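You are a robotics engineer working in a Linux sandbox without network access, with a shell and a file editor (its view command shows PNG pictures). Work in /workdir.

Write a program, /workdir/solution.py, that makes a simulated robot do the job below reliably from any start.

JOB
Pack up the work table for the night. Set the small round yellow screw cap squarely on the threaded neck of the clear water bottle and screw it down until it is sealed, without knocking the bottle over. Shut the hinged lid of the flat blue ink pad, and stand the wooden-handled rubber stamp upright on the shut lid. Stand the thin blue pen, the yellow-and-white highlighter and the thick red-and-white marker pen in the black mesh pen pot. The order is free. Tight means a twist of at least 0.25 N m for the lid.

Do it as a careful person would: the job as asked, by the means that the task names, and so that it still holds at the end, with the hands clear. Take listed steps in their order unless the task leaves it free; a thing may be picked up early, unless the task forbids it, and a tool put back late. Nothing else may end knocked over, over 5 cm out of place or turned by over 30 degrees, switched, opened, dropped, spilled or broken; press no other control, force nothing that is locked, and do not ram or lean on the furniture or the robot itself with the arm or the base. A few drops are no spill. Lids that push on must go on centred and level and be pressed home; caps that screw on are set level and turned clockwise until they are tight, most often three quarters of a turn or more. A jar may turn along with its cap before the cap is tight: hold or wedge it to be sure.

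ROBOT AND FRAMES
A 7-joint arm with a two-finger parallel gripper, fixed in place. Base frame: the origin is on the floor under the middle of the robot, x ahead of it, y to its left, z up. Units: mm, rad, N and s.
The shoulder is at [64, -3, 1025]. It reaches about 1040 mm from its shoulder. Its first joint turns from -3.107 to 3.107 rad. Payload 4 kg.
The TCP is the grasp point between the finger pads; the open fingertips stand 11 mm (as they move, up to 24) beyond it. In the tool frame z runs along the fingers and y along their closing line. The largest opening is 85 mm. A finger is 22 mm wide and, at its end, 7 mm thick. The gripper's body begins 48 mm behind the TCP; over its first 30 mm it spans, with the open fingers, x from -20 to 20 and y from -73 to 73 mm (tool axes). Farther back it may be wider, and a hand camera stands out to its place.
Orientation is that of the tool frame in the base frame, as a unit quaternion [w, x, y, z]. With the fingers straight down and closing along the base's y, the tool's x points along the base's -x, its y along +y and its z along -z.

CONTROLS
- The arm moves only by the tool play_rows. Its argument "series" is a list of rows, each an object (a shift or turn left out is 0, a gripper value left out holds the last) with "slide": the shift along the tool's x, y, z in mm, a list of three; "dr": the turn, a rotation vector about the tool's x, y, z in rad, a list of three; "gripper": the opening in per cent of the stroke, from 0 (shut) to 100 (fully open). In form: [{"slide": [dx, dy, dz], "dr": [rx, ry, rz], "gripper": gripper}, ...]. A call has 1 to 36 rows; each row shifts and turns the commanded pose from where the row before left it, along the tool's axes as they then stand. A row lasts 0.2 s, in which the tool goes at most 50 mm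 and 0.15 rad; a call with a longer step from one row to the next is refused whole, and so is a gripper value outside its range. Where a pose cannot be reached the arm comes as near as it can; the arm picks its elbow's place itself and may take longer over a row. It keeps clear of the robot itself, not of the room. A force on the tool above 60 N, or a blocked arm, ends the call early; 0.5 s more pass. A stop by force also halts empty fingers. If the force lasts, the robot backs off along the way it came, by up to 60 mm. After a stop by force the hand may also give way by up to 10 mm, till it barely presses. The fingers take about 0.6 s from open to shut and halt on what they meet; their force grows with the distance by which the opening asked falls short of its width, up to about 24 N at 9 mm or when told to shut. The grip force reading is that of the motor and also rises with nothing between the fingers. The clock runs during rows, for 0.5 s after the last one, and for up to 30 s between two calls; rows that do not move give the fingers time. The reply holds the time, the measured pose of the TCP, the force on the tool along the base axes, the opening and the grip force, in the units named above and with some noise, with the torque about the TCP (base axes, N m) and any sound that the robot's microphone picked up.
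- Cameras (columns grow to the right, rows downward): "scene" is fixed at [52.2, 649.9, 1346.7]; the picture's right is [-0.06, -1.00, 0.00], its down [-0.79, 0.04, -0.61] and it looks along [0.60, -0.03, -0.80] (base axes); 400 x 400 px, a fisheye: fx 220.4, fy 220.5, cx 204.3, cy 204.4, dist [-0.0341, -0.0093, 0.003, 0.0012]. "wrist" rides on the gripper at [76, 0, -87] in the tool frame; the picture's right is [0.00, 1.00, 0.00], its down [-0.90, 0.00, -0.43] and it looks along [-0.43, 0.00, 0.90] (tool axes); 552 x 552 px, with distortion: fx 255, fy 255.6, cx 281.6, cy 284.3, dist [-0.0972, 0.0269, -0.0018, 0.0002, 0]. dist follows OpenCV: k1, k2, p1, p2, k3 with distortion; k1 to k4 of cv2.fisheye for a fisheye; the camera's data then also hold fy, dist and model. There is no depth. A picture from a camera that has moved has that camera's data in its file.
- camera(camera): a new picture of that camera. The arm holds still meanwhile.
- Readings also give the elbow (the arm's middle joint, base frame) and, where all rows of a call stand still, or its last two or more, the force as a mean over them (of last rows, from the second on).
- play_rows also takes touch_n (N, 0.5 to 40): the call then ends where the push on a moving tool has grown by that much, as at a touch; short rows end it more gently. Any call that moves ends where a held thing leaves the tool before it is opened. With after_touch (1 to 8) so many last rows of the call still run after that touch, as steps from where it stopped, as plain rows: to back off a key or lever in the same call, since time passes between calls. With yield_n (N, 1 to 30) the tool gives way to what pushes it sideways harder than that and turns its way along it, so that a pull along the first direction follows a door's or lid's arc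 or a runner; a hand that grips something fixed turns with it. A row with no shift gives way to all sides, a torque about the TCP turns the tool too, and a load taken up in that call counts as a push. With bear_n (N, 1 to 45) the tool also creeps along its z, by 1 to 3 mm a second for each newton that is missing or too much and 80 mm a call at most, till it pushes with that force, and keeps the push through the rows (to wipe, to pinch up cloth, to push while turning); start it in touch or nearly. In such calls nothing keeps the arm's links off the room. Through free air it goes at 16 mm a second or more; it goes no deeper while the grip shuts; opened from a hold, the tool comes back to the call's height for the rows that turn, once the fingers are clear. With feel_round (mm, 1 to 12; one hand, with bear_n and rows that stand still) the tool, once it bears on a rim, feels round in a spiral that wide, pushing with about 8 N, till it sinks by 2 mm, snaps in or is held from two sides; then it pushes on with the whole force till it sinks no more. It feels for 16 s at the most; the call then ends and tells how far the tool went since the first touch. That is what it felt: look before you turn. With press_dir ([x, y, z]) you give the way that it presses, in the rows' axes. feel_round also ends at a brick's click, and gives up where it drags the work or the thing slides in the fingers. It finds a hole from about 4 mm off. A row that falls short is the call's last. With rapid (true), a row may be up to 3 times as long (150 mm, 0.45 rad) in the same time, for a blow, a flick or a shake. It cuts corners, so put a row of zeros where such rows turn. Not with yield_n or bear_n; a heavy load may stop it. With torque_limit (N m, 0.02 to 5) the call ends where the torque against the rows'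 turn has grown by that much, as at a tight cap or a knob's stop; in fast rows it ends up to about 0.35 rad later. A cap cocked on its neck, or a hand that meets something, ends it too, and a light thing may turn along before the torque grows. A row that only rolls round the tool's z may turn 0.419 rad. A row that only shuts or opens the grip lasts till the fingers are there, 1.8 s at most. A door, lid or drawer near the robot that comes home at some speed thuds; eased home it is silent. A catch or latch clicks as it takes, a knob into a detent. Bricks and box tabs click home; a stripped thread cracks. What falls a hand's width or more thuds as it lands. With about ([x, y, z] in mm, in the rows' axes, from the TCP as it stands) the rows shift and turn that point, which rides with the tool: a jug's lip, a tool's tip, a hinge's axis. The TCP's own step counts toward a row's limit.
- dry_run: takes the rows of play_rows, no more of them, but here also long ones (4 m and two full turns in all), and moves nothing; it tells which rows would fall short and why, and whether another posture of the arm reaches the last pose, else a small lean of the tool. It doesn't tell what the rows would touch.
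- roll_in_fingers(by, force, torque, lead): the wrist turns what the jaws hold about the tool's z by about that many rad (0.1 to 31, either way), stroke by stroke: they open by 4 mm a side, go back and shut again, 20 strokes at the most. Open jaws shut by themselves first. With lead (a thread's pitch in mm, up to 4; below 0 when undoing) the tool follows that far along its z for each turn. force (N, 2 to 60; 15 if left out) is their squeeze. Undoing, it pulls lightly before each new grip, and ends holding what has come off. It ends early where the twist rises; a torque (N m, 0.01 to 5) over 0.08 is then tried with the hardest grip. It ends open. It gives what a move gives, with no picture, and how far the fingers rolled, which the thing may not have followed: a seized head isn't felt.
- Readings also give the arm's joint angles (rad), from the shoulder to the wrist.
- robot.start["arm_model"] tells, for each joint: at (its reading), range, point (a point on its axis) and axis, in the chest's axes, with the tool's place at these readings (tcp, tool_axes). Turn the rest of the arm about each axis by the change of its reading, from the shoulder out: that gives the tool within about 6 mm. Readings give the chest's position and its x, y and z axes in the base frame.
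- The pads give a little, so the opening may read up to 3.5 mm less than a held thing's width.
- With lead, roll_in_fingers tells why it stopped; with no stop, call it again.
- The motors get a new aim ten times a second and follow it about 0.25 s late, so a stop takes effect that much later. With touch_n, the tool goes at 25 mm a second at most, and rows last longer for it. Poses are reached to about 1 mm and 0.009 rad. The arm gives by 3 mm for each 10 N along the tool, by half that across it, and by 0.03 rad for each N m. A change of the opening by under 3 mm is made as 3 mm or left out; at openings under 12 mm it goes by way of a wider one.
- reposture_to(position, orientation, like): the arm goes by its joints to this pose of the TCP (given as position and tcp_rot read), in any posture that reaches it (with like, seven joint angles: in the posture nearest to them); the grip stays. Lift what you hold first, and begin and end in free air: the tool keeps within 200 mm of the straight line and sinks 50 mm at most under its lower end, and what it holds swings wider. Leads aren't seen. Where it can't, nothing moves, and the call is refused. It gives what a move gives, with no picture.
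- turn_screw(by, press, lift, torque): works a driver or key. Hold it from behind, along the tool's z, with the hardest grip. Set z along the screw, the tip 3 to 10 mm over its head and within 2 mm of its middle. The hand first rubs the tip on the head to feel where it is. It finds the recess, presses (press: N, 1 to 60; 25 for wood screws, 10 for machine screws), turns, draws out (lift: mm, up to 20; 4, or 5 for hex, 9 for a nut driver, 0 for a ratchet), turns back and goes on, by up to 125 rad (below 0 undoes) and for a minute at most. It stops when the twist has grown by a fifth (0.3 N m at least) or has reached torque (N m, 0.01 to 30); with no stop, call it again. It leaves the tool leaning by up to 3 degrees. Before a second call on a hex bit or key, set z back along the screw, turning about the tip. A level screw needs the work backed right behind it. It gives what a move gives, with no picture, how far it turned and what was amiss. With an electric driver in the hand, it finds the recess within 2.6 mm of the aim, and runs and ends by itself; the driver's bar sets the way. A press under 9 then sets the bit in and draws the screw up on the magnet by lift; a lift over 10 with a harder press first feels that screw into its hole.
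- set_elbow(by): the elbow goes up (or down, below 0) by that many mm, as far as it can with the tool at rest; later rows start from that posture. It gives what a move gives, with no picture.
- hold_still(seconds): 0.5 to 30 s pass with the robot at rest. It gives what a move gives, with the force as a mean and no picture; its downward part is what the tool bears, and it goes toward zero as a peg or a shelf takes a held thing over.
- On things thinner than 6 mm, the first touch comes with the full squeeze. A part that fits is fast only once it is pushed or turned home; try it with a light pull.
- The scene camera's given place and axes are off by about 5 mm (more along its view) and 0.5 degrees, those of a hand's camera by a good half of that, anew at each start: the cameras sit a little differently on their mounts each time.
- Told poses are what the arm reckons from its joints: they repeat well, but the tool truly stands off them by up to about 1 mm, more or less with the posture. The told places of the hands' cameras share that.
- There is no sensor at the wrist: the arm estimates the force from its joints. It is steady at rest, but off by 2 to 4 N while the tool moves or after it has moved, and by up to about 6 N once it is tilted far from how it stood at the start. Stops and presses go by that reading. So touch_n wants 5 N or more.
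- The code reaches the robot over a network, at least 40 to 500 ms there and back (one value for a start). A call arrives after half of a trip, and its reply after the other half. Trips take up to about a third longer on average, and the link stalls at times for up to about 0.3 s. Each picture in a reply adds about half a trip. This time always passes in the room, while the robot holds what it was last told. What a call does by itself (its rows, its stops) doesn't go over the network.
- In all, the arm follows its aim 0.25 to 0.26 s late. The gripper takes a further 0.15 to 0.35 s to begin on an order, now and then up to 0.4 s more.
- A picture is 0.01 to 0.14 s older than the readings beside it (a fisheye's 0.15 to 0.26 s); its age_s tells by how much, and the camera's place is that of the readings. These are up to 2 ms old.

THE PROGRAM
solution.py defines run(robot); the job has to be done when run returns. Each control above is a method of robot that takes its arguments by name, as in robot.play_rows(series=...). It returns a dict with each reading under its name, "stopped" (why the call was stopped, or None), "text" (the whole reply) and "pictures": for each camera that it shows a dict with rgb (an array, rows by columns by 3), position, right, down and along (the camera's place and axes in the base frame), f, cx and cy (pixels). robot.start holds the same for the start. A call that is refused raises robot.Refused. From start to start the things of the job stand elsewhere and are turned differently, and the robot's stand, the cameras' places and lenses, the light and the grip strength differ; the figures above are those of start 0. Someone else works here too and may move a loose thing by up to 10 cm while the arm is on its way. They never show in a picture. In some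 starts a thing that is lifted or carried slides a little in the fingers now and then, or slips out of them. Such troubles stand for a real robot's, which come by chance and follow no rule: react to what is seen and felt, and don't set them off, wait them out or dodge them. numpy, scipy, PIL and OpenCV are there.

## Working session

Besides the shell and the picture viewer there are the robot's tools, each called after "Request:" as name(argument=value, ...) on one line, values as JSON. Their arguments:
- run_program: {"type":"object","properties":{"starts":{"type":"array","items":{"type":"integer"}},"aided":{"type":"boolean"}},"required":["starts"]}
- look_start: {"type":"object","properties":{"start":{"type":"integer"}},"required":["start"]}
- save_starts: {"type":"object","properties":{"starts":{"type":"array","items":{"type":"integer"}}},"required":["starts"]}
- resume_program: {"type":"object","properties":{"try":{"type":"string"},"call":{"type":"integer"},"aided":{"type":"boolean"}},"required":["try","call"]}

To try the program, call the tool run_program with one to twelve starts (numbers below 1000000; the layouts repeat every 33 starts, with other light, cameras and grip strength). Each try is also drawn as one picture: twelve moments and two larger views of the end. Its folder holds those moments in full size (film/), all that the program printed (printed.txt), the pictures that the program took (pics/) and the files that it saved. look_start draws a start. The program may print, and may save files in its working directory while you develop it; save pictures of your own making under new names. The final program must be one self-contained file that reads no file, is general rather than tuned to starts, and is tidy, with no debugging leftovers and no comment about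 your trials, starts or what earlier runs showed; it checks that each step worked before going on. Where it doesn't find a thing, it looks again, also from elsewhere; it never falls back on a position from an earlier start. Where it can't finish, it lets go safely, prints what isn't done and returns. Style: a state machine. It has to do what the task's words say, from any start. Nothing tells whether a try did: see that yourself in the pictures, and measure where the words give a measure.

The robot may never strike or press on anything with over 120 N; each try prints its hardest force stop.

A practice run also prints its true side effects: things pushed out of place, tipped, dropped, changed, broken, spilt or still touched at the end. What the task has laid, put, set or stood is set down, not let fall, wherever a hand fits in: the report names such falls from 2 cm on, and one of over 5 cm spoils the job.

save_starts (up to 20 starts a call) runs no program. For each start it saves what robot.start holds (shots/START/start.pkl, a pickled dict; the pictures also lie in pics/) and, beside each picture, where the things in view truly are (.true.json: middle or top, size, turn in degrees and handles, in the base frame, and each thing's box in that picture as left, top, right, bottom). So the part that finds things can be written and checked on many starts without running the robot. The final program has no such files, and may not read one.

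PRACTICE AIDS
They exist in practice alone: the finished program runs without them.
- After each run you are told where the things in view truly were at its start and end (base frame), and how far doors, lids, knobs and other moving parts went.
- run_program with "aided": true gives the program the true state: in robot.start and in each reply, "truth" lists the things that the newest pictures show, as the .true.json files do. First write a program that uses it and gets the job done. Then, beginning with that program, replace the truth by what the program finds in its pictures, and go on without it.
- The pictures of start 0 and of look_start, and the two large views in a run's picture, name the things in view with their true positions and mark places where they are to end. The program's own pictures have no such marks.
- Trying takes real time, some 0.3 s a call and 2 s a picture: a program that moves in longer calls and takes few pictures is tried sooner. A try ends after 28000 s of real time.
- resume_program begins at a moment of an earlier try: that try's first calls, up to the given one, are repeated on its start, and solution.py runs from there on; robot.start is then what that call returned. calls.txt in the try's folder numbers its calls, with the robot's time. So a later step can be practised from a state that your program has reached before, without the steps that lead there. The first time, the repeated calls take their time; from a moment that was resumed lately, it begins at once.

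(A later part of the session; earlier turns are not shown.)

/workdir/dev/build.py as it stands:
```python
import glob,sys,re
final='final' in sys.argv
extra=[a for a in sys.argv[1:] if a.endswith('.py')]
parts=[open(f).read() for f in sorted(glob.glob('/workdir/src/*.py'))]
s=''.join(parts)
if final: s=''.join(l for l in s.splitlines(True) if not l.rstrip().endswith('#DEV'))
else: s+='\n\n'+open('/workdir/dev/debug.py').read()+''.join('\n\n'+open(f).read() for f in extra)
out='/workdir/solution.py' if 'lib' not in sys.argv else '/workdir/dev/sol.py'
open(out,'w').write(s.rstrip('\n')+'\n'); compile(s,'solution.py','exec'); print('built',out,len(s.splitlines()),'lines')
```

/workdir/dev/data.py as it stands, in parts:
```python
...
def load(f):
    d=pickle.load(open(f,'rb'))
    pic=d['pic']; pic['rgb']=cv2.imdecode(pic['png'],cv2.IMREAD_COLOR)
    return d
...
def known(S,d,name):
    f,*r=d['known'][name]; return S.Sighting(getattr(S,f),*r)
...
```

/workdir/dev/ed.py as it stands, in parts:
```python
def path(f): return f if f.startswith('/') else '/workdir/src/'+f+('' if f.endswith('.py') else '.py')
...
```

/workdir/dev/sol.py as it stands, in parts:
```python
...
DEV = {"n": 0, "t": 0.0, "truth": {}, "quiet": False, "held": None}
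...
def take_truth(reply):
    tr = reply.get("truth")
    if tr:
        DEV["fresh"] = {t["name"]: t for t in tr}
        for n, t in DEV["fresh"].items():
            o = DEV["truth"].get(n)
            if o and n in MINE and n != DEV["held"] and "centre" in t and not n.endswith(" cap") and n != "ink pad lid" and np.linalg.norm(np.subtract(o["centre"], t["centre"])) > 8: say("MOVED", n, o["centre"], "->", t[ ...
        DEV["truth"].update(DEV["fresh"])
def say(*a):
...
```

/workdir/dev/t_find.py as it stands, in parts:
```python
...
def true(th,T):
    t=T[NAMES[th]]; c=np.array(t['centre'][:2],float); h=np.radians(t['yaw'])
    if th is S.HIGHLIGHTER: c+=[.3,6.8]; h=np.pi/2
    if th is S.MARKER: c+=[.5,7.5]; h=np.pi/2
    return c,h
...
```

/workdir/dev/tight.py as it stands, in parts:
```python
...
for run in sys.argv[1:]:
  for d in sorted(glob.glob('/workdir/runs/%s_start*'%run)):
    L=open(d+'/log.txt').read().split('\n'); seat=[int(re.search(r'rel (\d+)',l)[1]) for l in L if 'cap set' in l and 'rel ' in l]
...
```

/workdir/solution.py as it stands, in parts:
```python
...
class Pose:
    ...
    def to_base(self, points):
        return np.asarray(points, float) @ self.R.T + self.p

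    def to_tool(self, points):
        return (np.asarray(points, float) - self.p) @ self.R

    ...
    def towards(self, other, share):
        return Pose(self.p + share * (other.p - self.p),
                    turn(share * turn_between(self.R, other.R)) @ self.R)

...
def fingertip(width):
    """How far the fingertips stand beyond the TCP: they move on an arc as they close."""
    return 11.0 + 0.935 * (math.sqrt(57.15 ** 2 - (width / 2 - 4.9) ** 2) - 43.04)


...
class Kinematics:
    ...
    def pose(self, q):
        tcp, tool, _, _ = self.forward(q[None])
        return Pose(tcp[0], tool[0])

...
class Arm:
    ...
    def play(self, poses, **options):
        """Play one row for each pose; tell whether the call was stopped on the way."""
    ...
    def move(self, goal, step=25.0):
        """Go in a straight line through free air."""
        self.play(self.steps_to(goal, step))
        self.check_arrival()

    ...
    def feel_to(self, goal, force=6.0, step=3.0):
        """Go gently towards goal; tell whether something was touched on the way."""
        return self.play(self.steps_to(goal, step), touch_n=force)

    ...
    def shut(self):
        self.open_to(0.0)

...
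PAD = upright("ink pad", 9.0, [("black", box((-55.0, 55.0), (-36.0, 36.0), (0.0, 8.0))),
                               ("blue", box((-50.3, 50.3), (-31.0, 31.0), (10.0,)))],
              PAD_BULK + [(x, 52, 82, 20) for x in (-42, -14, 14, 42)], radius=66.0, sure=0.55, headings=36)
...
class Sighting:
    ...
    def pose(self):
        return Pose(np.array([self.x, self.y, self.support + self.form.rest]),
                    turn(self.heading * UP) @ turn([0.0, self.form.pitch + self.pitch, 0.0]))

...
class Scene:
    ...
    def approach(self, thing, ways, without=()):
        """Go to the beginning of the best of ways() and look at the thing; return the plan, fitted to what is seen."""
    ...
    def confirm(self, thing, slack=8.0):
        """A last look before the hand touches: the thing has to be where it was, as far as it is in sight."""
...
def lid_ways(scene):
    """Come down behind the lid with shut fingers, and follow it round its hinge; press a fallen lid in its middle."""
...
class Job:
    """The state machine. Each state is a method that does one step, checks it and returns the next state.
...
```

```bash
cd /workdir && cat src/20_arm.py; sed -n 1,90p src/10_geometry.py
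```

```text
# ---------------------------------------------------------------------------- the arm

STROKE = 85.0
EMPTY = 4.0
FINGER_HALF_WIDTH = 11.0
PALM = np.array([0.0, 0.0, -48.0])
PALM_HALF_WIDTH = 20.0
HAND_CAMERA = np.array([76.0, 0.0, -87.0])
JOINT_STIFFNESS = np.array([8.6, 8.6, 11.0, 11.0, 15.0, 15.0, 15.0]) * 1e5   # N mm for each rad
HAND_GIVE, HAND_BEND = np.array([0.15, 0.15, 0.3]), 3e-5                    # mm for each N, rad for each N mm
GREATEST_LAG = 31.5                                                         # beyond this, an arm at rest is "blocked"


def fingertip(width):
    """How far the fingertips stand beyond the TCP: they move on an arc as they close."""
    return 11.0 + 0.935 * (math.sqrt(57.15 ** 2 - (width / 2 - 4.9) ** 2) - 43.04)


def lowest_tip(pose, width):
    """The height of the lowest corner of the fingertips."""
    return pose.to_base([(side * FINGER_HALF_WIDTH, 0.0, fingertip(width)) for side in (-1, 1)])[:, 2].min()


class Kinematics:
    """Forward and inverse kinematics from the robot's own description, for many postures at once."""

    def __init__(self, start):
        model = start["arm_model"]
        chest, origin = np.array(start["chest axes"]).T, np.array(start["chest position"])
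        self.axes = np.array(model["axis"]) @ chest.T
        self.axes /= np.linalg.norm(self.axes, axis=1)[:, None]
        self.points = np.array(model["point"]) @ chest.T + origin
        self.readings = np.array(model["at"])
        self.limits = np.array(model["range"])
        self.tcp = chest @ model["tcp"] + origin
        self.tool = chest @ np.array(model["tool_axes"]).T
        tcp, tool, joints, _ = (part[0] for part in self.forward(np.zeros((1, 7))))
        self.straight_tool = tool
        self.shoulder = at_height(joints[0], joints[1, 2])
        self.upper_arm, self.forearm, self.hand = np.diff([*joints[[1, 3, 5], 2], tcp[2]])

    def forward(self, q):
        """The TCP, the tool's axes, and each joint's place and axis."""
        R, shift = np.tile(np.eye(3), (len(q), 1, 1)), np.zeros((len(q), 3))
        joints, axes = [], []
        for i, (axis, point) in enumerate(zip(self.axes, self.points)):
            joints.append(R @ point + shift)
            axes.append(R @ axis)
            R = R @ turn(np.outer(q[:, i] - self.readings[i], axis))
            shift = joints[-1] - R @ point
        return R @ self.tcp + shift, R @ self.tool, np.stack(joints, 1), np.stack(axes, 1)

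    def pose(self, q):
        tcp, tool, _, _ = self.forward(q[None])
        return Pose(tcp[0], tool[0])

    def give(self, q, point):
        """How far the TCP shifts and turns for each newton that pushes a point of the tool up."""
        tcp, tool, joints, axes = (part[0] for part in self.forward(q[None]))
        place = tcp + tool @ point
        bends = np.sum(axes * np.cross(place - joints, UP), axis=1) / JOINT_STIFFNESS
        return (bends @ np.cross(axes, tcp - joints) + tool @ (HAND_GIVE * tool[2]),
                bends @ axes + HAND_BEND * np.cross(place - tcp, UP))

    def solve(self, p, R, q, steps, keep_elbow=False):
        """The postures nearest to q that reach the poses, and whether they do so with room to spare."""
        for step in range(steps + 1):
            tcp, tool, joints, axes = self.forward(q)
            error = np.hstack([(p - tcp) / 300.0, turn_between(tool, R)])
            if step == steps:
                break
            J = np.concatenate([np.cross(axes, tcp[:, None] - joints) / 300.0, axes], 2)
            if keep_elbow:
                J[:, 2] = 0.0
            gram = np.swapaxes(J, 1, 2) @ J + 3e-4 * np.eye(6)
            change = (J @ np.linalg.solve(gram, error[..., None]))[..., 0]
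            q = q + change * np.minimum(1.0, 0.4 / (np.abs(change).max(1) + 1e-9))[:, None]
        within = ((q > self.limits[:, 0] + 0.1) & (q < self.limits[:, 1] - 0.1)).all(1)
        return q, within & (q[:, 3] > 0.3) & (np.abs(error).max(1) < 0.004)

    def postures(self, p, R, swivel):
        """Postures for the poses with the elbow up and the wrist bent forward; swivel sets the elbow aside."""
        wrist = p - self.hand * R[:, :, 2] - self.shoulder
        a, b = self.upper_arm, self.forearm
        span = np.clip(np.linalg.norm(wrist, axis=1), a - b + 1.0, a + b - 1.0)
        q = np.zeros((len(p), 7))
        q[:, 2] = swivel
        q[:, 3] = np.arccos((span ** 2 - a ** 2 - b ** 2) / (2 * a * b))
        ahead, rise = b * np.sin(q[:, 3]) * np.cos(swivel), a + b * np.cos(q[:, 3])
        aside = -b * np.sin(q[:, 3]) * np.sin(swivel)
        outward = np.sqrt(np.maximum(wrist[:, 0] ** 2 + wrist[:, 1] ** 2 - aside ** 2, 1.0))
        q[:, 0] = np.arctan2(wrist[:, 1], wrist[:, 0]) - np.arctan2(aside, outward)
        q[:, 1] = np.arctan2(outward, wrist[:, 2]) - np.arctan2(ahead, rise)
        forearm = self.forward(q)[1] @ self.straight_tool.T
        M = np.swapaxes(forearm, 1, 2) @ R @ self.straight_tool.T
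        q[:, 4] = -np.arctan2(M[:, 1, 2], M[:, 0, 2])
        q[:, 5] = np.arccos(np.clip(M[:, 2, 2], -1.0, 1.0))
        q[:, 6] = -np.arctan2(M[:, 2, 1], -M[:, 2, 0])
        return self.solve(p, R, q, 6, keep_elbow=True)


class Arm:
    """The robot's controls in terms of poses. It keeps the readings and the pose last commanded."""

    def __init__(self, robot):
        self.robot = robot
        self.carrying = False
        self.clicked = False
        self.read(robot.start)
        self.aim = self.pose
        self.opening = self.width

    def read(self, reply):
        w, x, y, z = reply["tcp_rot"]
        self.pose = Pose(np.array(reply["position"]), Rotation.from_quat([x, y, z, w]).as_matrix())
        self.q = np.array(reply["joint angles"])
        self.force = np.array(reply.get("mean force", reply["ft_force"]))
        self.torque = np.array(reply["torque"])
        self.width = reply["width"]
        self.stopped = reply["stopped"]
        self.clicked |= "heard: click" in reply["text"]
        note(self, reply)  #DEV
        if self.stopped:
            self.aim = self.pose
        if self.carrying and (self.width < EMPTY or "left the tool" in (self.stopped or "")):
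            self.carrying = False
            raise Trouble("it slipped out of the fingers")

    def twist(self, point):
        """The torque on the hand about the upright line through a point of it, in N m."""
        return (self.torque - np.cross(self.pose.R @ point, self.force) / 1000.0)[2]

    def play(self, poses, **options):
        """Play one row for each pose; tell whether the call was stopped on the way."""
        for first in range(0, len(poses), 36):
            path = [self.aim, *poses[first:first + 36]]
            rows = [{"slide": a.to_tool(b.p).tolist(), "dr": (turn_between(a.R, b.R) @ a.R).tolist()}
                    for a, b in zip(path, path[1:])]
            try:
                reply = self.robot.play_rows(series=rows, **options)
            except self.robot.Refused as refusal:
                raise Trouble(f"a move was refused ({refusal})") from refusal
            self.aim = path[-1]
            self.read(reply)
            if self.stopped:
                return True
        return False

    def steps_to(self, goal, step):
        distance, angle = self.aim.off(goal)
        count = max(1, math.ceil(distance / step), math.ceil(angle / 0.1))
        return [self.aim.towards(goal, (i + 1) / count) for i in range(count)]

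    def check_arrival(self):
        distance, angle = self.pose.off(self.aim)
        if self.stopped or distance > 5.0 or angle > 0.04:
            say("off", distance, angle, self.pose.p - self.aim.p, turn_between(self.aim.R, self.pose.R), self.q, self.force)  #DEV
            self.aim = self.pose
            raise Trouble("the hand did not get where it was sent")

    def move(self, goal, step=25.0):
        """Go in a straight line through free air."""
        self.play(self.steps_to(goal, step))
        self.check_arrival()

    def move_exactly(self, goal, step=25.0, within=0.7):
        self.move(goal, step)
        for _ in range(3):
            if self.pose.off(goal)[0] < within:
                break
            self.aim = self.aim.towards(self.pose, 0.6)
            self.move(goal)

    def withdraw(self, by, step=12.0):
        """Leave a contact by this shift, and take the commanded pose from the readings again."""
        goal = self.aim.shifted(by)
        for _ in range(3):
            if not self.play(self.steps_to(goal, step) + [goal]):
                break
        self.aim = self.pose

    def feel_to(self, goal, force=6.0, step=3.0):
        """Go gently towards goal; tell whether something was touched on the way."""
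        return self.play(self.steps_to(goal, step), touch_n=force)

    def bear(self, force, poses):
        """Go through the poses while pushing straight down."""
        return self.play(poses, bear_n=force, press_dir=(-UP @ self.aim.R).tolist())

    def open_to(self, opening):
        if abs(opening - self.opening) > 0.5:
            self.opening, self.carrying = opening, False
            self.read(self.robot.play_rows(series=[{"gripper": 100.0 * opening / STROKE}] * 2))

    def shut(self):
        self.open_to(0.0)

    def rest(self, seconds=0.5):
        self.read(self.robot.hold_still(seconds=seconds))

    def take_posture(self, q, pose):
        """Go by the joints to the posture q, which has this pose; tell whether the arm took it."""
        x, y, z, w = Rotation.from_matrix(pose.R).as_quat().tolist()
        try:
            reply = self.robot.reposture_to(position=pose.p.tolist(), orientation=[w, x, y, z], like=q.tolist())
        except self.robot.Refused:
            say("refused", self.q, q, pose.p, str(sys.exc_info()[1])[:200])  #DEV
            return False
        self.aim = pose
        self.read(reply)
        self.check_arrival()
        if np.abs(self.q - q).max() > 0.3: say("other posture", self.q, q)  #DEV
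        return np.abs(self.q - q).max() < 0.3


# ---------------------------------------------------------------------------- geometry

def turn(vector):
    return Rotation.from_rotvec(vector).as_matrix()


def turn_between(first, second):
    """The rotation vector, in base axes, that takes one orientation to another."""
    return Rotation.from_matrix(second @ np.swapaxes(first, -1, -2)).as_rotvec()


def level(heading):
    """The level unit vector with this heading."""
    return np.array([math.cos(heading), math.sin(heading), 0.0])


def at_height(place, z):
    return np.array([place[0], place[1], z], float)


def apart(first, second):
    """The level distance between two places."""
    return math.hypot(first[0] - second[0], first[1] - second[1])


def gap(first, second):
    """The least level gap between two sets of circles, each given as x, y, radius."""
    return min((apart(a, b) - a[2] - b[2] for a in first for b in second), default=np.inf)


def wrapped(angle):
    return (angle + math.pi) % (2 * math.pi) - math.pi


def bearing(place):
    return math.atan2(place[1], place[0])


def aimed(heading, tilt=0.0):
    """Fingers down, the camera on the side of heading, the tips leaning that way by tilt."""
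    upright = np.column_stack([level(heading), level(heading - math.pi / 2), -UP])
    return upright @ turn([0.0, tilt, 0.0])


@dataclass(frozen=True)
class Pose:
    p: np.ndarray
    R: np.ndarray

    @staticmethod
    def putting(tool_point, place, R):
        """The pose with orientation R that brings a point of the tool to a place."""
        return Pose(np.asarray(place, float) - R @ np.asarray(tool_point, float), R)

    def to_base(self, points):
        return np.asarray(points, float) @ self.R.T + self.p

    def to_tool(self, points):
        return (np.asarray(points, float) - self.p) @ self.R

    def carrying(self, inner):
        """Where something is that has the pose inner in these axes."""
        return Pose(self.to_base(inner.p), self.R @ inner.R)

    def seeing(self, other):
        """Another pose, in these axes."""
        return Pose(self.to_tool(other.p), self.R.T @ other.R)

    def shifted(self, by):
        return Pose(self.p + by, self.R)

    def raised(self, by):
        return self.shifted(by * UP)

    def backed(self, by):
        return self.shifted(-by * self.R[:, 2])

    def swung(self, vector, about):
        rotation = turn(vector)
        return Pose(about + rotation @ (self.p - about), rotation @ self.R)

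    def towards(self, other, share):
        return Pose(self.p + share * (other.p - self.p),
                    turn(share * turn_between(self.R, other.R)) @ self.R)

    def off(self, other):
        """The distance and the angle to another pose."""
        return np.linalg.norm(other.p - self.p), np.linalg.norm(turn_between(self.R, other.R))
```

```bash
cd /workdir && cat > dev/t_slide.py <<'EOF'
import sys; sys.path.insert(0,'dev')
from data import *
import os
for run in sorted(sum([glob.glob('runs/%s_start*'%r) for r in sys.argv[1:]],[])):
    prev=None
    for f in sorted(glob.glob(run+'/v0[0-2]*')):
        d=pickle.load(open(f,'rb')); t=d['truth']
        if 'ink pad lid' not in t or 'ink pad lid' not in d['fresh']: continue
        l=t['ink pad lid']
        if l['centre'][2]<800:
            if prev: print(os.path.basename(run), np.round(np.subtract(l['centre'][:2],prev['centre'][:2]),1), prev['yaw'], t['ink pad']['yaw'],end=' | ')
            break
        prev=t.get('ink pad')
EOF
python3 dev/t_slide.py 037 039 040 041 043 044 047 048; python3 - <<'EOF'
import json,glob
for t in json.load(open(glob.glob('/workdir/shots/2/pics/*wrist*.true.json')[0])):
    if 'ink' in t['name']: print(t)
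EOF
sed -n 1,400p src/70_scene.py
```

```text
037_start0 [1. 1.] 56.0 56.0 | 037_start12 [1. 1.] 106.0 106.0 | 037_start26 [34. 39.] -139.0 -152.0 | 037_start5 [0. 0.] 77.0 77.0 | 039_start0 [1. 1.] 56.0 56.0 | 039_start26 [0. 0.] -139.0 -139.0 | 039_start5 [0. 0.] 77.0 77.0 | 041_start2 [1. 2.] 157.0 157.0 | 041_start3 [0. 0.] -113.0 -113.0 | 041_start4 [0. 0.] -4.0 -4.0 | 041_start6 [1. 0.] 93.0 93.0 | 041_start8 [0. 0.] 81.0 81.0 | 041_start9 [1. 1.] -151.0 -151.0 | 043_start23 [1. 1.] 169.0 169.0 | 043_start29 [1. 1.] -104.0 -104.0 | 043_start3 [0. 0.] -113.0 -113.0 | 043_start4 [0. 0.] -4.0 -4.0 | 043_start6 [1. 0.] 93.0 93.0 | 043_start9 [1. 1.] -151.0 -151.0 | 044_start11 [0. 0.] -13.0 -13.0 | 044_start13 [1. 1.] -26.0 -26.0 | 044_start16 [0. 1.] -148.0 -148.0 | 044_start19 [0. 0.] 20.0 20.0 | 044_start21 [1. 0.] -135.0 -135.0 | 044_start28 [0. 0.] -80.0 -80.0 | 044_start45 [1. 1.] 106.0 106.0 | 044_start59 [0. 1.] -139.0 -139.0 | 047_start14 [1. 1.] 169.0 169.0 | 047_start15 [1. 2.] -173.0 -173.0 | 047_start17 [-1.  1.] -127.0 -127.0 | 047_start18 [0. 0.] 10.0 10.0 | 047_start20 [0. 1.] 170.0 170.0 | 047_start21 [1. 1.] -135.0 -135.0 | 047_start22 [1. 1.] 20.0 20.0 | 047_start24 [0. 0.] 16.0 16.0 | 047_start25 [0. 0.] 48.0 48.0 | 047_start27 [0. 0.] 121.0 121.0 | 047_start30 [1. 0.] -3.0 -3.0 | 047_start32 [1. 1.] -95.0 -95.0 | 048_start10 [1. 0.] 118.0 118.0 | 048_start12 [1. 1.] 106.0 106.0 | 048_start2 [0. 1.] 157.0 157.0 | 048_start24 [1. 1.] 16.0 16.0 | 048_start7 [1. 0.] -87.0 -87.0 | 048_start8 [1. 1.] 81.0 81.0 | # ---------------------------------------------------------------------------- what the robot knows

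# Where the camera surveys the table from: x, y, height over the shoulder, heading and tilt.
SURVEY = ((400, -80, 265, 0.0, 0.3), (400, 200, 265, 0.2, 0.3), (340, 470, 265, 0.5, 0.3),
          (520, 330, 205, 1.9, 0.0), (620, 220, 245, 0.3, 0.5), (580, 60, 205, -1.3, 0.0))
WORK_MIDDLE, WORK_REACH = (600.0, 200.0), 600.0
HEADINGS = np.linspace(0.0, 2 * math.pi, 18, endpoint=False)


class Clutter:
    """A map of where the fingers should not come down: where the table top is not bare, or where they met something."""

    STEP = 4.0

    def __init__(self):
        offsets = np.arange(-WORK_REACH, WORK_REACH, self.STEP)
        self.cells = np.dstack(np.meshgrid(WORK_MIDDLE[0] + offsets, WORK_MIDDLE[1] + offsets))
        self.weights = np.zeros(self.cells.shape[:2], np.float32)

    def near(self, place, radius):
        return np.linalg.norm(self.cells - place[:2], axis=2) < radius

    def note_views(self, views, table, posts):
        """Mark what no view shows as bare wood, apart from the job's own things."""
        spots = np.dstack([self.cells, np.full(self.weights.shape, table)])
        wood = COLOURS.index("wood")
        covered = np.max([sample(view.evidence[wood], view.project(spots)) for view in views], 0) <= 0.0
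        for post in posts:
            covered &= ~self.near(post, post[2] + 6.0)
        solid = cv2.erode(covered.astype(np.float32), np.ones((3, 3)))
        self.weights += cv2.GaussianBlur(cv2.dilate(solid, np.ones((9, 9))), (0, 0), 1.0)

    def note_touch(self, places):
        for place in places:
            self.weights += self.near(place, 12.0)

    def under(self, poses, balls, table):
        """The greatest weight under those of the hand's balls that come down low in these poses."""
        low = [centres[centres[:, 2] - balls[:, 3] < table + 20.0, :2]
               for centres in (pose.to_base(balls[:, :3]) for pose in poses if pose.p[2] < table + 120.0)]
        spots = np.vstack([self.cells[0, 0] - 100.0, *low])
        return float(sample(self.weights, (spots[None] - self.cells[0, 0]) / self.STEP).max())


class Hold:
    """A thing between the fingers: x and z of its origin in tool axes, and the hand's tilt that makes it upright."""

    def __init__(self, seen, hand):
        inner = hand.seeing(seen.pose)
        self.form = seen.form
        self.origin = seen.pose.p
        self.numbers = self.as_taken = np.array([inner.p[0], inner.p[2], math.atan2(inner.R[0, 2], -inner.R[2, 2])])
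        self.first_seen = None
        self.change = np.zeros(3)

    @staticmethod
    def pose_for(numbers):
        x, z, slant = numbers
        return Pose(np.array([x, 0.0, z]), aimed(0.0).T @ turn([0.0, slant, 0.0]))

    @property
    def pose(self):
        return self.pose_for(self.numbers)

    def setting(self, origin, heading, pitches=(0.0,)):
        """The hand's pose that brings the thing's origin to a place, at the handiest of these pitches."""
        tilt = min((wrapped(self.numbers[2] - pitch) for pitch in pitches), key=abs)
        return Pose.putting(self.pose.p, origin, aimed(heading, tilt))

    def left_at(self, hand, form, support):
        """How the thing rests in this form once the hand has let go of it."""
        pose = hand.carrying(self.pose)
        return Sighting(form, *pose.p[:2], support, bearing(-pose.R[:, 2]) if form.headings > 1 else 0.0)

    def balls(self):
        return np.column_stack([self.pose.to_base(self.form.bulk[:, :3]), self.form.bulk[:, 3]])

    def watch(self, view):
        """Leave the held thing out of a view, and see how it has slid since the first view of it."""
        def shape(numbers):
            return self.form.at(view.tool.carrying(self.pose_for(numbers)))

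        start = self.numbers if self.first_seen is None else self.first_seen + self.change
        seen, agreement = fit([view], shape, start, (2.0, 2.0, 0.06), least_in_sight=0.2, stiffness=3.0)
        if self.first_seen is None:
            self.first_seen = seen
        if agreement > 0.55:
            self.change = seen - self.first_seen
        if self.form in PENS:
            self.numbers = self.as_taken + self.change
        watched(self, view, seen, agreement, np.linalg.norm(np.subtract(*[view.project(np.vstack([piece for _, piece in shape(numbers)])) for numbers in (seen, start)]), axis=1).mean())  #DEV
        ball = turned((-1.0, 0.4), (-0.4, 1.0), (0.4, 1.0), (1.0, 0.4))
        view.hide([piece for _, piece in shape(self.first_seen + self.change)]
                  + [view.tool.to_base(centre) + radius * ball for *centre, radius in self.balls()])

    def note_touch(self, early):
        """Work out a slide from how much too early the thing touched down, and how far it has gone across the view.

        A small one is taken for no slide. Return how far off the thing is, in tool axes, if that choice is wrong.
        """
        x, z, slant = self.as_taken
        down = np.array([-math.sin(slant), math.cos(slant)])
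        across = np.array([z - HAND_CAMERA[2], HAND_CAMERA[0] - x])
        slide = np.linalg.solve([down, across], [early + down @ (self.numbers[:2] - (x, z)), across @ self.change[:2]])
        say("slide", early, self.change, slide)  #DEV
        slid = np.linalg.norm(slide) > 2.2
        self.numbers = self.as_taken + np.r_[slide, 0.0] * slid
        return np.insert(-slide if slid else slide, 1, 0.0)


class Scene:
    """What has been seen of the table, the looks that keep it up to date, and the ways across it."""

    def __init__(self, robot):
        self.robot = robot
        self.arm = Arm(robot)
        kinematics = Kinematics(robot.start)
        self.shoulder = kinematics.shoulder
        self.planner = Planner(kinematics, table=self.shoulder[2] - 25.0)
        self.mount = None
        self.known = {}
        self.lost = {}
        self.clutter = Clutter()
        self.free_places = []
        self.in_pot = np.zeros((0, 2))
        self.hold = None

    @property
    def table(self):
        return self.planner.table

    def place(self, thing, height=0.0):
        """The point at a height over the table where a thing was last seen."""
        return at_height(self.known[thing].pose.p, self.table + height)

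    def note_table(self, felt):
        """Take over the table's height from a touch; the camera sits that much further along its view."""
        rise, self.planner.table = felt - self.table, felt
        self.mount[5] -= rise
        self.known = {thing: replace(seen, support=seen.support + rise) for thing, seen in self.known.items()}

    def lose(self, thing, near):
        """Note that a thing has to be looked for again, first near a place."""
        self.known.pop(thing, None)
        self.lost[thing] = at_height(near, self.table)

    # ---- getting about

    def posts(self, without=()):
        posts = [post for thing, seen in self.known.items() if thing not in without
                 for post in seen.form.posts_at(seen.pose)]
        if len(self.in_pot) and POT in self.known and POT not in without:
            posts.append((*self.place(POT)[:2], 55.0, self.table + PEN_TOPS))
        return posts

    def rank(self, plans, without=(), hold=None):
        """The plans that can be carried out with the hand as it is, or with this hold, the best first."""
        hold = hold or self.hold
        width, load = (hold.form.width + 12.0, hold.balls()) if hold else (self.arm.width, NO_LOAD)
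        balls = np.vstack([finger_balls(width), load])
        plans = [replace(plan, cost=plan.cost + 8.0 * self.clutter.under(plan.poses, balls, self.table))
                 for plan in plans]
        return self.planner.rank(plans, width, self.posts(without), load, self.arm.q)

    def go(self, plans, without=()):
        """Go to the beginning of the best plan that there is a way to, and return that plan."""
        arm, planner = self.arm, self.planner
        load = self.hold.balls() if self.hold else NO_LOAD
        for plan in self.rank(plans, without)[:6]:
            for direct in (True, False):
                route = planner.route(arm.q, plan.posture, arm.width, load, self.posts(), direct)
                if not route:
                    shift = planner.way_out(arm.q, arm.width, load, self.posts())
                    say("way out", shift)  #DEV
                    if shift.any():
                        arm.move(arm.aim.shifted(shift), 12.0)
                    break
                say("go", len(route), "room", plan.room, "cost", plan.cost, plan.posture)  #DEV
                if all(arm.take_posture(q, planner.kinematics.pose(q)) for q in route):
                    return plan
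        raise NoWay("the arm has no free way there")

    # ---- looking

    def photograph(self):
        reply = self.robot.camera(camera="wrist")
        keep(reply, self.arm, "", self)  #DEV
        view = View(reply["pictures"]["wrist"], self.arm.pose, self.arm.width)
        if self.mount is not None:
            view.set_mount(self.mount)
        if self.hold:
            self.hold.watch(view)
        return view

    def survey(self):
        """Pictures of the whole table from high up, each time from other places; the first calibrate the camera."""
        views = []
        for x, y, height, heading, tilt in SURVEY:
            camera = np.array([x, y, self.shoulder[2] + height])
            if self.mount is not None:
                camera += self.planner.random.uniform(-60.0, 60.0, 3) * (1.0, 1.0, 0.0)
            self.go([Plan([Pose.putting(HAND_CAMERA, camera - inward * level(bearing(camera)), aimed(heading, tilt))],
                          inward / 20.0) for inward in (0.0, 30.0, 60.0, 120.0)])
            views.append(self.photograph())
        if self.mount is None:
            self.mount, self.planner.table = calibrate(views)
        return views

    def overlook(self, place, distance, slant=0.0, unlike=None, across=None):
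        """A picture of a place from about this distance and slant; if asked, unlike a view or across a heading."""
        plans, lean = [], 0.1 if self.hold else -0.15
        for heading, tilt, further in itertools.product(HEADINGS, np.arange(-0.2, 0.9, 0.2), (0.0, 60.0, 140.0)):
            camera = place - (distance + further) * aimed(heading, tilt + lean)[:, 2]
            cost = 3.0 * abs(tilt + lean - slant) + further / 60.0
            if unlike:
                cost += max(0.0, 4.0 - 10.0 * apart(camera, unlike.camera.p) / distance)
            if across is not None:
                cost += 4.0 * abs(math.cos(heading - across))
            plans.append(Plan([Pose.putting(HAND_CAMERA, camera, aimed(heading, tilt))], cost))
        self.go(plans)
        return self.photograph()

    def look_round(self, place, distance, across=None):
        """Two pictures of a place, from above and at a slant."""
        above = self.overlook(place, distance)
        return [above, self.overlook(place, distance, 0.45 if across is None else 0.65, above, across)]

    def mistaken(self, thing, sighting):
        """Whether a sighting of the bottle, the pot or the pad is in the place of another of them, seen better."""
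        return any(other is not thing and not other.width and not thing.width and seen.agreement > sighting.agreement
                   and apart(seen.pose.p, sighting.pose.p) < other.radius for other, seen in self.known.items())

    def accept(self, thing, found):
        """Note the best of some sightings if it is good enough, and tell whether it is."""
        found = [one for one in found if not self.mistaken(thing, one)]
        report(self, thing, found)  #DEV
        if not found or found[0].agreement < found[0].form.sure:
            return False
        self.known[thing] = found[0]
        self.lost.pop(thing, None)
        self.planner.fence = max(self.planner.fence, found[0].x + 145.0)
        return True

    def track(self, thing, views):
        """Tell whether the views show a known thing, where it was or moved aside, and note where."""
        last = self.known[thing]
        found = [refine(last, views)]
        if found[0].agreement < last.form.sure + 0.15 or apart(found[0].pose.p, last.pose.p) > 6.0:
            found += search([last.form], views, last.support, last.pose.p, POSSIBLE_SHIFT + 30.0)
        return self.accept(thing, sorted(found, key=lambda one: -one.agreement * backing(one, views)))

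    def locate(self, thing, forms):
        """Search for a thing near where it was lost, then all over the table; tell whether it was found."""
        near, views = self.lost.get(thing), []
        for middle, reach in ([] if near is None else [(near, 250.0)]) + [(WORK_MIDDLE, WORK_REACH)]:
            views += self.survey() if middle is WORK_MIDDLE else self.look_round(middle, 400.0)
            candidates = search(forms, views, self.table, middle, reach)
            report(self, thing, candidates)  #DEV
            for _ in range(2):
                candidates = [one for one in candidates
                              if one.agreement > 0.55 * one.form.sure and not self.mistaken(thing, one)]
                if not candidates:
                    break
                if self.inspect(thing, forms, candidates[0]):
                    return True
                candidates = [one for one in candidates if apart(one.pose.p, candidates[0].pose.p) > 45.0]
        return False

    def inspect(self, thing, forms, rough):
        """Look closely at what may be the thing, to see how it rests; tell whether it is the thing."""
        place = rough.pose.p
        views = self.look_round(place, 250.0, rough.heading if rough.form.pitch and rough.form.headings > 1 else None)
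        found = [(backing(one, views), one) for one in search(forms, views, self.table, place, 45.0)]
        if thing.width:
            found += [(backing(one, views) / 1.2, one) for one in search(forms, views, self.table, place, 45.0, True)
                      if one.support > self.table - 3.0 and abs(one.pitch) < 0.6]
        found.sort(key=lambda pair: (pair[1].agreement < pair[1].form.sure, -pair[0]))
        say("inspect", *[(form_name(one.form), round(one.agreement, 2), int(b), round(float(one.support - self.table), 1), round(float(one.pitch), 2)) for b, one in found[:4]])  #DEV
        return self.accept(thing, [one for _, one in found])

    def approach(self, thing, ways, without=()):
        """Go to the beginning of the best of ways() and look at the thing; return the plan, fitted to what is seen."""
        for _ in range(4):
            before = self.known[thing]
            plan = self.go(ways(), without)
            view = self.photograph()
            if self.track(thing, [view]):
                old, new = before.pose, self.known[thing].pose
                distance, angle = old.off(new)
                if distance < 10.0 and angle < 0.15:
                    return replace(plan, poses=[new.carrying(old.seeing(pose)) for pose in plan.poses])
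            elif not self.track(thing, [self.overlook(before.pose.p, 380.0, unlike=view)]):
                self.lose(thing, before.pose.p)
                raise Trouble(f"the {thing.name} is not where it was seen")
        raise Trouble(f"the {thing.name} is not seen in one place for long")

    def confirm(self, thing, slack=8.0):
        """A last look before the hand touches: the thing has to be where it was, as far as it is in sight."""
        last, view = self.known[thing], self.photograph()
        if Window(view, last.pieces()).in_sight(last.pieces()) > 0.3:
            seen = refine(last, [view], least_in_sight=0.1)
            say("confirm", thing.name, Window(view, last.pieces()).in_sight(last.pieces()), seen.agreement, last.pose.off(seen.pose)[0], last.pose.off(seen.pose)[1], "v%d" % DEV["n"])  #DEV
            distance, angle = last.pose.off(seen.pose)
            if seen.agreement < 0.5 * last.form.sure or distance > slack or angle > 0.15:
                raise Trouble(f"the {thing.name} has moved")
        else: say("confirm", thing.name, "NOT IN SIGHT", "v%d" % DEV["n"])  #DEV

    def pinpoint(self, thing, poses):
        """Measure a round thing from several sides of the hand's axis; the camera's own error is the same in each.

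        Return the correction to what the last view alone says.
        """
        views, seen = [], []
        for pose in poses:
            self.arm.move(pose)
            self.arm.rest()
            views.append(self.photograph())
            seen.append(refine(self.known[thing], views[-1:]))

        def misfit(guess):
            place = at_height(guess, seen[0].pose.p[2])
            return np.concatenate([view.project(place) + guess[2:] - view.project(one.pose.p)
                                   for view, one in zip(views, seen)])

        best = least_squares(misfit, [seen[0].x, seen[0].y, 0.0, 0.0])
        say("pinpoint", best.x, np.abs(best.fun).max(), [round(s.agreement, 2) for s in seen], DEV["truth"].get("water bottle", {}).get("centre"), "axis", self.arm.pose.R[:, 2])  #DEV
        if max(one.agreement for one in seen) < seen[0].form.sure or np.abs(best.fun).max() > 1.5:
            raise Trouble(f"the {thing.name} is not seen in the same place each time")
        self.known[thing] = replace(seen[0], x=best.x[0], y=best.x[1])
        return self.known[thing].pose.p - seen[-1].pose.p

    def look_into_pot(self):
        """The pens that stand in the pot; note as well which spots in it are taken."""
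        views = self.look_round(self.place(POT, POT_RIM), 230.0)
        if not self.track(POT, views):
            self.lose(POT, self.place(POT))
            raise Trouble("the pen pot is not where it was seen")
        pot, areas = self.place(POT), dict.fromkeys(PENS, 0.0)
        layers = {pen: COLOURS.index(pen.pieces[0][0]) for pen in PENS}
        for view, pen in itertools.product(views, PENS):
            inside = np.zeros(view.size, np.uint8)
            fill_outline(inside, view.project(pot + turned((POT_FLOOR, 30.0), (POT_RIM, POT_INSIDE))), 1)
            per_pixel = (np.linalg.norm(pot + POT_RIM * UP - view.camera.p) / view.focal[0]) ** 2
            areas[pen] += per_pixel * np.sum(inside & (view.evidence[layers[pen]] > 0.3))
        offsets = np.dstack(np.meshgrid(*[np.arange(-44.0, 45.0, 4.0)] * 2, [PEN_TOPS - 25.0]))
        pixels = views[0].project(pot + offsets)
        taken = np.max([sample(views[0].evidence[layer], pixels) for layer in layers.values()], axis=0) > 0.3
        self.in_pot = offsets[taken & (np.hypot(offsets[..., 0], offsets[..., 1]) < 44.0), :2]
        say("in pot", {pen.name: int(area) for pen, area in areas.items()}, len(self.in_pot))  #DEV
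        return {pen for pen, area in areas.items() if area > 60.0}

Traceback (most recent call last):
  File "<stdin>", line 3, in <module>
TypeError: string indices must be integers, not 'str'
```

```bash
cd /workdir && f(){ awk '/^def lid_ways/,/^def stamp_ways/' $1; awk '/def shut_lid/,/def set_stamp/' $1; }; diff <(f runs/037_start26/solution.py) <(f runs/039_start26/solution.py); head -c 1500 runs/038_start26/log.txt; echo; grep -n "" runs/037_start26/log.txt | sed -n 14,26p | cut -c1-200; python3 - <<'EOF'
import json,glob
d=json.load(open(glob.glob('/workdir/shots/2/pics/*scene*.true.json')[0]))
print(d.keys())
for k,v in d.items():
    if isinstance(v,list):
        for t in v:
            if 'ink' in str(t): print(t)
EOF
```

```text
30a31
>         scene.confirm(PAD)
[54] MOVED ink pad [465.0, 417.0, 786.0] -> [497.0, 452.0, 786.0] -140.00 -151.00 0

14:[31] find MARKER 0.87/0.00 [440.5,-142.1] 268   err -0.7,1.4,1.6 tilt 90 v6 
15:[31] find HIGHLIGHTER 0.84/0.00 [539.9,-88.8] 269   err -0.2,1.4,2.1 tilt 90 v6 
16:[31] find THIN_PEN 0.75/0.24 [450.3,13.3] 190   err -1.7,1.3,1.6 tilt 0 v6 
17:[31] == choose 
18:[31] == shut_lid ink pad
19:[46] go 1 room 60.50 cost 0.23 [0.93,0.74,0.,1.07,-0.,1.34,-1.78]
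20:[48] find PAD 0.91/0.00 [461.9,413.7] 220   err -0.1,-0.3 v7 
21:[60] MOVED ink pad [465.0, 417.0, 786.0] -> [496.0, 452.0, 786.0] -140.00 -152.00 0
22:[65] SOUND heard: click ['heard']
23:[65] lid pressed [-3.9,-1.9,16.4] 13.29 True
24:[67] go 1 room 122.21 cost 0.21 [1.03,0.73,0.,1.14,0.2,1.31,-1.78]
25:[69] find SHUT_PAD 0.90/0.00 [495.5,452.9] 28   err -0.5,-0.1 v8 
26:[69] == finish_task ink pad
dict_keys(['time_s', 'things'])
{'name': 'ink pad lid', 'centre': [450.0, 531.0, 822.0], 'handles': [[446.0, 521.0, 855.0]], 'moves': 'turns', 'axis': [0.92, -0.39, 0.0], 'pivot': [457.0, 547.0, 789.0], 'now': 110.0, 'shut_open': [0.0, 180.0], 'box': [54, 130, 77, 147]}
```

```bash
cd /workdir && cat > dev/e14.py <<'EOF'
DEV["tasks"]=["ink pad"]
def pad_truth(job):
    r = job.scene.robot.camera(camera="wrist"); take_truth(r); t = DEV["truth"]
    return "pad %s yaw %s tilt %s lid %s" % (t["ink pad"]["centre"], t["ink pad"].get("yaw"), t["ink pad"].get("tilt"), t["ink pad lid"]["now"])
def shut_lid(self):
    arm, scene = self.arm, self.scene
    arm.shut()
    _, above, behind, *arc = scene.approach(PAD, lambda: lid_ways(scene), without=[PAD]).poses
    say("lid seen", math.degrees(scene.known[PAD].lid), "table", scene.table)
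    arm.move(above)
    arm.feel_to(behind, force=7.0, step=5.0)
    scene.confirm(PAD)
    for a, b in zip([behind, *arc], arc):
        arm.play([a.towards(b, 0.5), b], touch_n=15.0)
        say(scene.known[PAD].pose.to_tool(arm.pose.to_base((0, 0, fingertip(0.0)))), arm.force, pad_truth(self))
    return None
Job.shut_lid = shut_lid
EOF
python3 dev/build.py dev/e14.py; cp runs/049_start101/solution.py bak/final_049.py
```

```text
built /workdir/solution.py 2161 lines
```

Request:
run_program(starts=[101], aided=true)

```text
start 101: the program ran to its end; ended at 89 s after 48 calls; force stops 0; side effects: ink pad lid is still touched; picture: runs/050_start101/film.png
truly, at the start (base frame, mm): water bottle middle [575.0, 91.0, 886.0], turned 136.0 degrees; ink pad lid middle [450.0, 531.0, 822.0], turned to 110.0 degrees (shut 0.0, open 180.0); rubber stamp middle [451.0, 342.0, 817.0], turned 22.0 degrees; ink pad middle [471.0, 581.0, 786.0], turned 157.0 degrees; pen middle [676.0, 119.0, 785.0], turned -62.0 degrees; pen pot middle [788.0, 289.0, 829.0], turned -20.0 degrees; highlighter middle [540.0, -47.0, 788.0], turned 0.0 degrees; marker pen middle [441.0, -101.0, 789.0], turned 0.0 degrees
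truly, at the end (base frame, mm): water bottle middle [575.0, 91.0, 886.0], turned 136.0 degrees; ink pad lid middle [497.0, 671.0, 796.0], turned to 2.9 degrees (shut 0.0, open 180.0); rubber stamp middle [451.0, 342.0, 817.0], turned 22.0 degrees; pen middle [676.0, 119.0, 785.0], turned -62.0 degrees; pen pot middle [788.0, 289.0, 829.0], turned -20.0 degrees; highlighter middle [540.0, -47.0, 788.0], turned 0.0 degrees; marker pen middle [441.0, -101.0, 789.0], turned 0.0 degrees; dust cloth middle [757.0, 723.0, 781.0], its own corners [[600.0, 869.0, 781.0], [609.0, 587.0, 783.0], [896.0, 586.0, 781.0], [888.0, 869.0, 781.0]], 100% lying open; poetry book cover middle [730.0, 466.0, 811.0], turned to -0.0 degrees (shut 0.0, open 180.0); book middle [730.0, 462.0, 795.0], turned -90.0 degrees; lid middle [510.0, 250.0, 786.0], turned -90.0 degrees; book label middle [882.0, 450.0, 780.0], turned -90.0 degrees
truly, parts that move: ink pad lid turns from 0 (shut) to 180 (open) degrees: 110 at the start, 2.9 to 110.1 on the way, 2.9 at the end; poetry book cover turns from 0 (shut) to 180 (open) degrees: -0 at the start, -0 to -0 on the way, -0 at the end; spray bottle trigger turns from 0 (shut) to 20 (open) degrees: -0 at the start, -0 to -0 on the way, -0 at the end
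Trouble with shutting the ink pad: the ink pad has moved.
Not done: shutting the ink pad.
```

```bash
cd /workdir && tail -18 runs/050_start101/log.txt | cut -c1-200
```

```text
[62] == shut_lid ink pad
[62] go 1 room 60.23 cost 0.60 [0.89,0.67,0.,1.29,-0.09,0.95,0.33]
[63] find PAD 0.79/0.00 [496.8,672.2] 160   err -0.2,1.2 v9 
[63] go 1 room 54.02 cost 1.40 [0.89,0.72,0.,1.33,-0.27,0.64,0.52]
[66] find PAD 0.85/0.00 [496.9,671.6] 160   err -0.1,0.6 v10 
[66] lid seen 111.08 table 781.19
[70] confirm ink pad 1.00 0.87 0.58 0.00 v11
[72] [0.3,73.8,47.9] [1.2,-1.4,0.1] pad [497.0, 671.0, 786.0] yaw 160.0 tilt 0 lid 110.1
[74] [0.1,62.9,55.1] [2.1,-1.5,0.3] pad [497.0, 671.0, 786.0] yaw 160.0 tilt 0 lid 99.2
[75] [0.,51.4,58.9] [1.9,-1.1,-0.1] pad [497.0, 671.0, 786.0] yaw 160.0 tilt 0 lid 88.8
[77] [0.3,39.2,60.1] [1.5,-0.8,0.7] pad [497.0, 671.0, 786.0] yaw 160.0 tilt 0 lid 78.5
[79] [-0.2,25.9,58.6] [1.7,-2.3,1.] pad [497.0, 671.0, 786.0] yaw 160.0 tilt 0 lid 67.0
[80] [-0.,13.4,53.9] [2.,-1.1,1.4] pad [497.0, 671.0, 786.0] yaw 160.0 tilt 0 lid 56.0
[82] [0.9,2.3,47.2] [2.2,-1.,1.7] pad [497.0, 671.0, 786.0] yaw 160.0 tilt 0 lid 45.0
[84] [-0.,-7.4,38.1] [1.3,-1.6,0.1] pad [497.0, 671.0, 786.0] yaw 160.0 tilt 0 lid 34.2
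[86] [0.1,-14.8,29.1] [1.4,-1.5,0.7] pad [497.0, 671.0, 786.0] yaw 160.0 tilt 0 lid 22.6
[87] [-0.1,-19.1,21.5] [2.1,-1.2,1.1] pad [497.0, 671.0, 786.0] yaw 160.0 tilt 0 lid 12.7
[89] [0.,-21.7,13.2] [2.,-1.4,2.3] pad [497.0, 672.0, 786.0] yaw 160.0 tilt 0 lid 2.9
```

```bash
cd /workdir && sed -n 14,40p runs/050_start101/log.txt | cut -c1-200 | head -16; sed -n 12,26p runs/050_start101/calls.txt | tr '\n' ';'; echo; python3 - <<'EOF'
import json
for n in (22,25,34):
    j=json.load(open('/workdir/runs/049_start101/pics/%03d_wrist.json'%n)); print(n,{k:j[k] for k in j if k in('time_s','age_s','position')})
EOF
ls runs/049_start101/film
```

```text
[31] find HIGHLIGHTER 0.83/0.02 [539.8,-38.3] 269   err -0.4,1.9,1.7 tilt 90 v6 
[31] find THIN_PEN 0.71/0.12 [676.5,121.8] 118   err 0.5,2.8,1.2 tilt 0 v6 
[31] find CAP 0.98/0.60 [509.4,251.]    err -0.6,1.0,1.7 tilt 0 v6 
[31] == choose 
[31] == shut_lid ink pad
[49] go 1 room 60.23 cost 1.04 [0.89,0.66,0.,1.3,-0.09,0.94,0.33]
[55] find PAD 0.86/0.00 [471.,582.] 157   err 0.0,1.0 v7 
[55] lid seen 111.43 table 781.19
[60] MOVED ink pad [471.0, 581.0, 786.0] -> [478.0, 604.0, 786.0] 157.00 158.00 0
[60] MOVED ink pad [478.0, 604.0, 786.0] -> [488.0, 639.0, 786.0] 158.00 159.00 0
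[60] confirm ink pad 1.00 0.78 58.81 0.02 v8
[60] TROUBLE the ink pad has moved
[60] == recover ink pad
[62] MOVED ink pad [488.0, 639.0, 786.0] -> [497.0, 671.0, 786.0] 159.00 160.00 0
[62] == choose ink pad
[62] == shut_lid ink pad
12 31.6 s camera;13 48.9 s play_rows;14 55.4 s reposture_to;15 55.6 s camera;16 56.9 s play_rows;17 59.5 s play_rows;18 59.8 s camera;19 61.6 s play_rows;20 63.0 s reposture_to;21 63.3 s camera;22 65.9 s reposture_to;23 66.2 s camera;24 67.3 s play_rows;25 70.0 s play_rows;26 70.3 s camera;
22 {'position': [456.5, 547.3, 1041.8], 'age_s': 0.021}
25 {'position': [455.0, 541.1, 965.7], 'age_s': 0.016}
34 {'position': [464.4, 571.4, 1042.6], 'age_s': 0.043}
00_0s.png
01_26s.png
02_64s.png
03_90s.png
04_116s.png
05_154s.png
06_195s.png
07_243s.png
08_303s.png
09_376s.png
10_467s.png
11_559s.png
```

```bash
cd /workdir && cat > solution.py <<'EOF'
def show(r, tag):
    t = {x["name"]: x for x in r.get("truth") or []}
    p, l = t.get("ink pad"), t.get("ink pad lid")
    print(tag, r.get("time_s"), r.get("position"), r.get("stopped"), p and (p["centre"], p.get("yaw"), p.get("tilt")), l and (l["centre"], l["now"]))
def run(robot):
    show(robot.start, "start")
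    print(robot.start["text"][:300])
    for i in range(7):
        show(robot.camera(camera="wrist"), "cam")
        robot.hold_still(seconds=0.5)
EOF
```

```text
(no output)
```

Request:
resume_program(try="049_start101", call=18, aided=true)

```text
start 101: the program ran to its end; ended at 70 s after 14 calls; force stops 0; side effects: none; picture: runs/051_start101/film.png
truly, at the start (base frame, mm): water bottle middle [575.0, 91.0, 886.0], turned 136.0 degrees; ink pad lid middle [450.0, 531.0, 822.0], turned to 110.0 degrees (shut 0.0, open 180.0); rubber stamp middle [451.0, 342.0, 817.0], turned 22.0 degrees; ink pad middle [471.0, 581.0, 786.0], turned 157.0 degrees; pen middle [676.0, 119.0, 785.0], turned -62.0 degrees; pen pot middle [788.0, 289.0, 829.0], turned -20.0 degrees; highlighter middle [540.0, -47.0, 788.0], turned 0.0 degrees; marker pen middle [441.0, -101.0, 789.0], turned 0.0 degrees
truly, at the end (base frame, mm): water bottle middle [575.0, 91.0, 886.0], turned 136.0 degrees; ink pad lid middle [450.0, 531.0, 822.0], turned to 110.0 degrees (shut 0.0, open 180.0); rubber stamp middle [451.0, 342.0, 817.0], turned 22.0 degrees; ink pad middle [471.0, 581.0, 786.0], turned 157.0 degrees; pen middle [676.0, 119.0, 785.0], turned -62.0 degrees; pen pot middle [788.0, 289.0, 829.0], turned -20.0 degrees; highlighter middle [540.0, -47.0, 788.0], turned 0.0 degrees; marker pen middle [441.0, -101.0, 789.0], turned 0.0 degrees; lid middle [510.0, 250.0, 786.0], turned -90.0 degrees; poetry book cover middle [730.0, 466.0, 811.0], turned to -0.0 degrees (shut 0.0, open 180.0); book middle [730.0, 462.0, 795.0], turned -90.0 degrees; dust cloth middle [757.0, 723.0, 781.0], its own corners [[600.0, 869.0, 781.0], [609.0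, 587.0, 783.0], [896.0, 586.0, 781.0], [888.0, 869.0, 781.0]], 100% lying open
truly, parts that move: ink pad lid turns from 0 (shut) to 180 (open) degrees: 110 at the start, 110 to 110 on the way, 110 at the end; poetry book cover turns from 0 (shut) to 180 (open) degrees: -0 at the start, -0 to -0 on the way, -0 at the end; left table drawer slides from 0 (shut) to 330 (open) mm: 0 at the start, 0 to 0 on the way, 0 at the end
start 58.2 [434.9, 492.2, 861.1] None ([471.0, 581.0, 786.0], 157.0, 0) ([450.0, 531.0, 822.0], 110.0)
taken
cam None None None ([471.0, 581.0, 786.0], 157.0, 0) ([450.0, 531.0, 822.0], 110.0)
cam None None None ([471.0, 581.0, 786.0], 157.0, 0) ([450.0, 531.0, 822.0], 110.0)
cam None None None ([471.0, 581.0, 786.0], 157.0, 0) ([450.0, 531.0, 822.0], 110.0)
cam None None None ([471.0, 581.0, 786.0], 157.0, 0) ([450.0, 531.0, 822.0], 110.0)
cam None None None ([471.0, 581.0, 786.0], 157.0, 0) ([450.0, 531.0, 822.0], 110.0)
cam None None None ([471.0, 581.0, 786.0], 157.0, 0) ([450.0, 531.0, 822.0], 110.0)
cam None None None ([471.0, 581.0, 786.0], 157.0, 0) ([450.0, 531.0, 822.0], 110.0)
```

Request:
resume_program(try="049_start101", call=19, aided=true)

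```text
start 101: the program ran to its end; ended at 76 s after 14 calls; force stops 0; side effects: ink pad was pushed out of place; picture: runs/052_start101/film.png
truly, at the start (base frame, mm): water bottle middle [575.0, 91.0, 886.0], turned 136.0 degrees; ink pad lid middle [450.0, 531.0, 822.0], turned to 110.0 degrees (shut 0.0, open 180.0); rubber stamp middle [451.0, 342.0, 817.0], turned 22.0 degrees; ink pad middle [471.0, 581.0, 786.0], turned 157.0 degrees; pen middle [676.0, 119.0, 785.0], turned -62.0 degrees; pen pot middle [788.0, 289.0, 829.0], turned -20.0 degrees; highlighter middle [540.0, -47.0, 788.0], turned 0.0 degrees; marker pen middle [441.0, -101.0, 789.0], turned 0.0 degrees
truly, at the end (base frame, mm): water bottle middle [575.0, 91.0, 886.0], turned 136.0 degrees; ink pad lid middle [489.0, 617.0, 821.0], turned to 53.0 degrees (shut 0.0, open 180.0); rubber stamp middle [451.0, 342.0, 817.0], turned 22.0 degrees; ink pad middle [496.0, 634.0, 786.0], turned 156.0 degrees; pen middle [676.0, 119.0, 785.0], turned -62.0 degrees; pen pot middle [788.0, 289.0, 829.0], turned -20.0 degrees; highlighter middle [540.0, -47.0, 788.0], turned 0.0 degrees; marker pen middle [441.0, -101.0, 789.0], turned 0.0 degrees; poetry book cover middle [730.0, 466.0, 811.0], turned to -0.0 degrees (shut 0.0, open 180.0); book middle [730.0, 462.0, 795.0], turned -90.0 degrees; dust cloth middle [757.0, 723.0, 781.0], its own corners [[600.0, 869.0, 781.0], [609.0, 587.0, 783.0], [896.0, 586.0, 781.0], [888.0, 869.0, 781.0]], 100% lying open; lid middle [510.0, 250.0, 786.0], turned -90.0 degrees; book label middle [882.0, 450.0, 780.0], turned -90.0 degrees
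truly, parts that move: ink pad lid turns from 0 (shut) to 180 (open) degrees: 110 at the start, 53 to 110 on the way, 53 at the end; poetry book cover turns from 0 (shut) to 180 (open) degrees: -0 at the start, -0 to -0 on the way, -0 at the end
start 64.5 [476.7, 594.9, 832.2] None ([496.0, 634.0, 786.0], 156.0, 0) ([489.0, 617.0, 821.0], 53.0)
time_s: 64.5
position: [476.7, 594.9, 832.2]
tcp_rot: [-0.07, 0.824, 0.553, 0.104]
ft_force: [0.6, -0.6, 1.2]
torque: [0.1, 0.06, 0.15]
width: 0.0
gripper_force: 17.9
joint angles: [0.922, 1.019, -0.028, 0.922, -0.047, 0.958, 0.271]
elbow: [281.2, 282.0, 1245.1]
joints allow a turn about the tool's 
cam None None None ([496.0, 634.0, 786.0], 156.0, 0) ([489.0, 617.0, 821.0], 53.0)
cam None None None ([496.0, 634.0, 786.0], 156.0, 0) ([489.0, 617.0, 821.0], 53.0)
cam None None None ([496.0, 634.0, 786.0], 156.0, 0) ([489.0, 617.0, 821.0], 53.0)
cam None None None ([496.0, 634.0, 786.0], 156.0, 0) ([489.0, 617.0, 821.0], 53.0)
cam None None None ([496.0, 634.0, 786.0], 156.0, 0) ([489.0, 617.0, 821.0], 53.0)
cam None None None ([496.0, 634.0, 786.0], 156.0, 0) ([489.0, 617.0, 821.0], 53.0)
cam None None None ([496.0, 634.0, 786.0], 156.0, 0) ([489.0, 617.0, 821.0], 53.0)
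```

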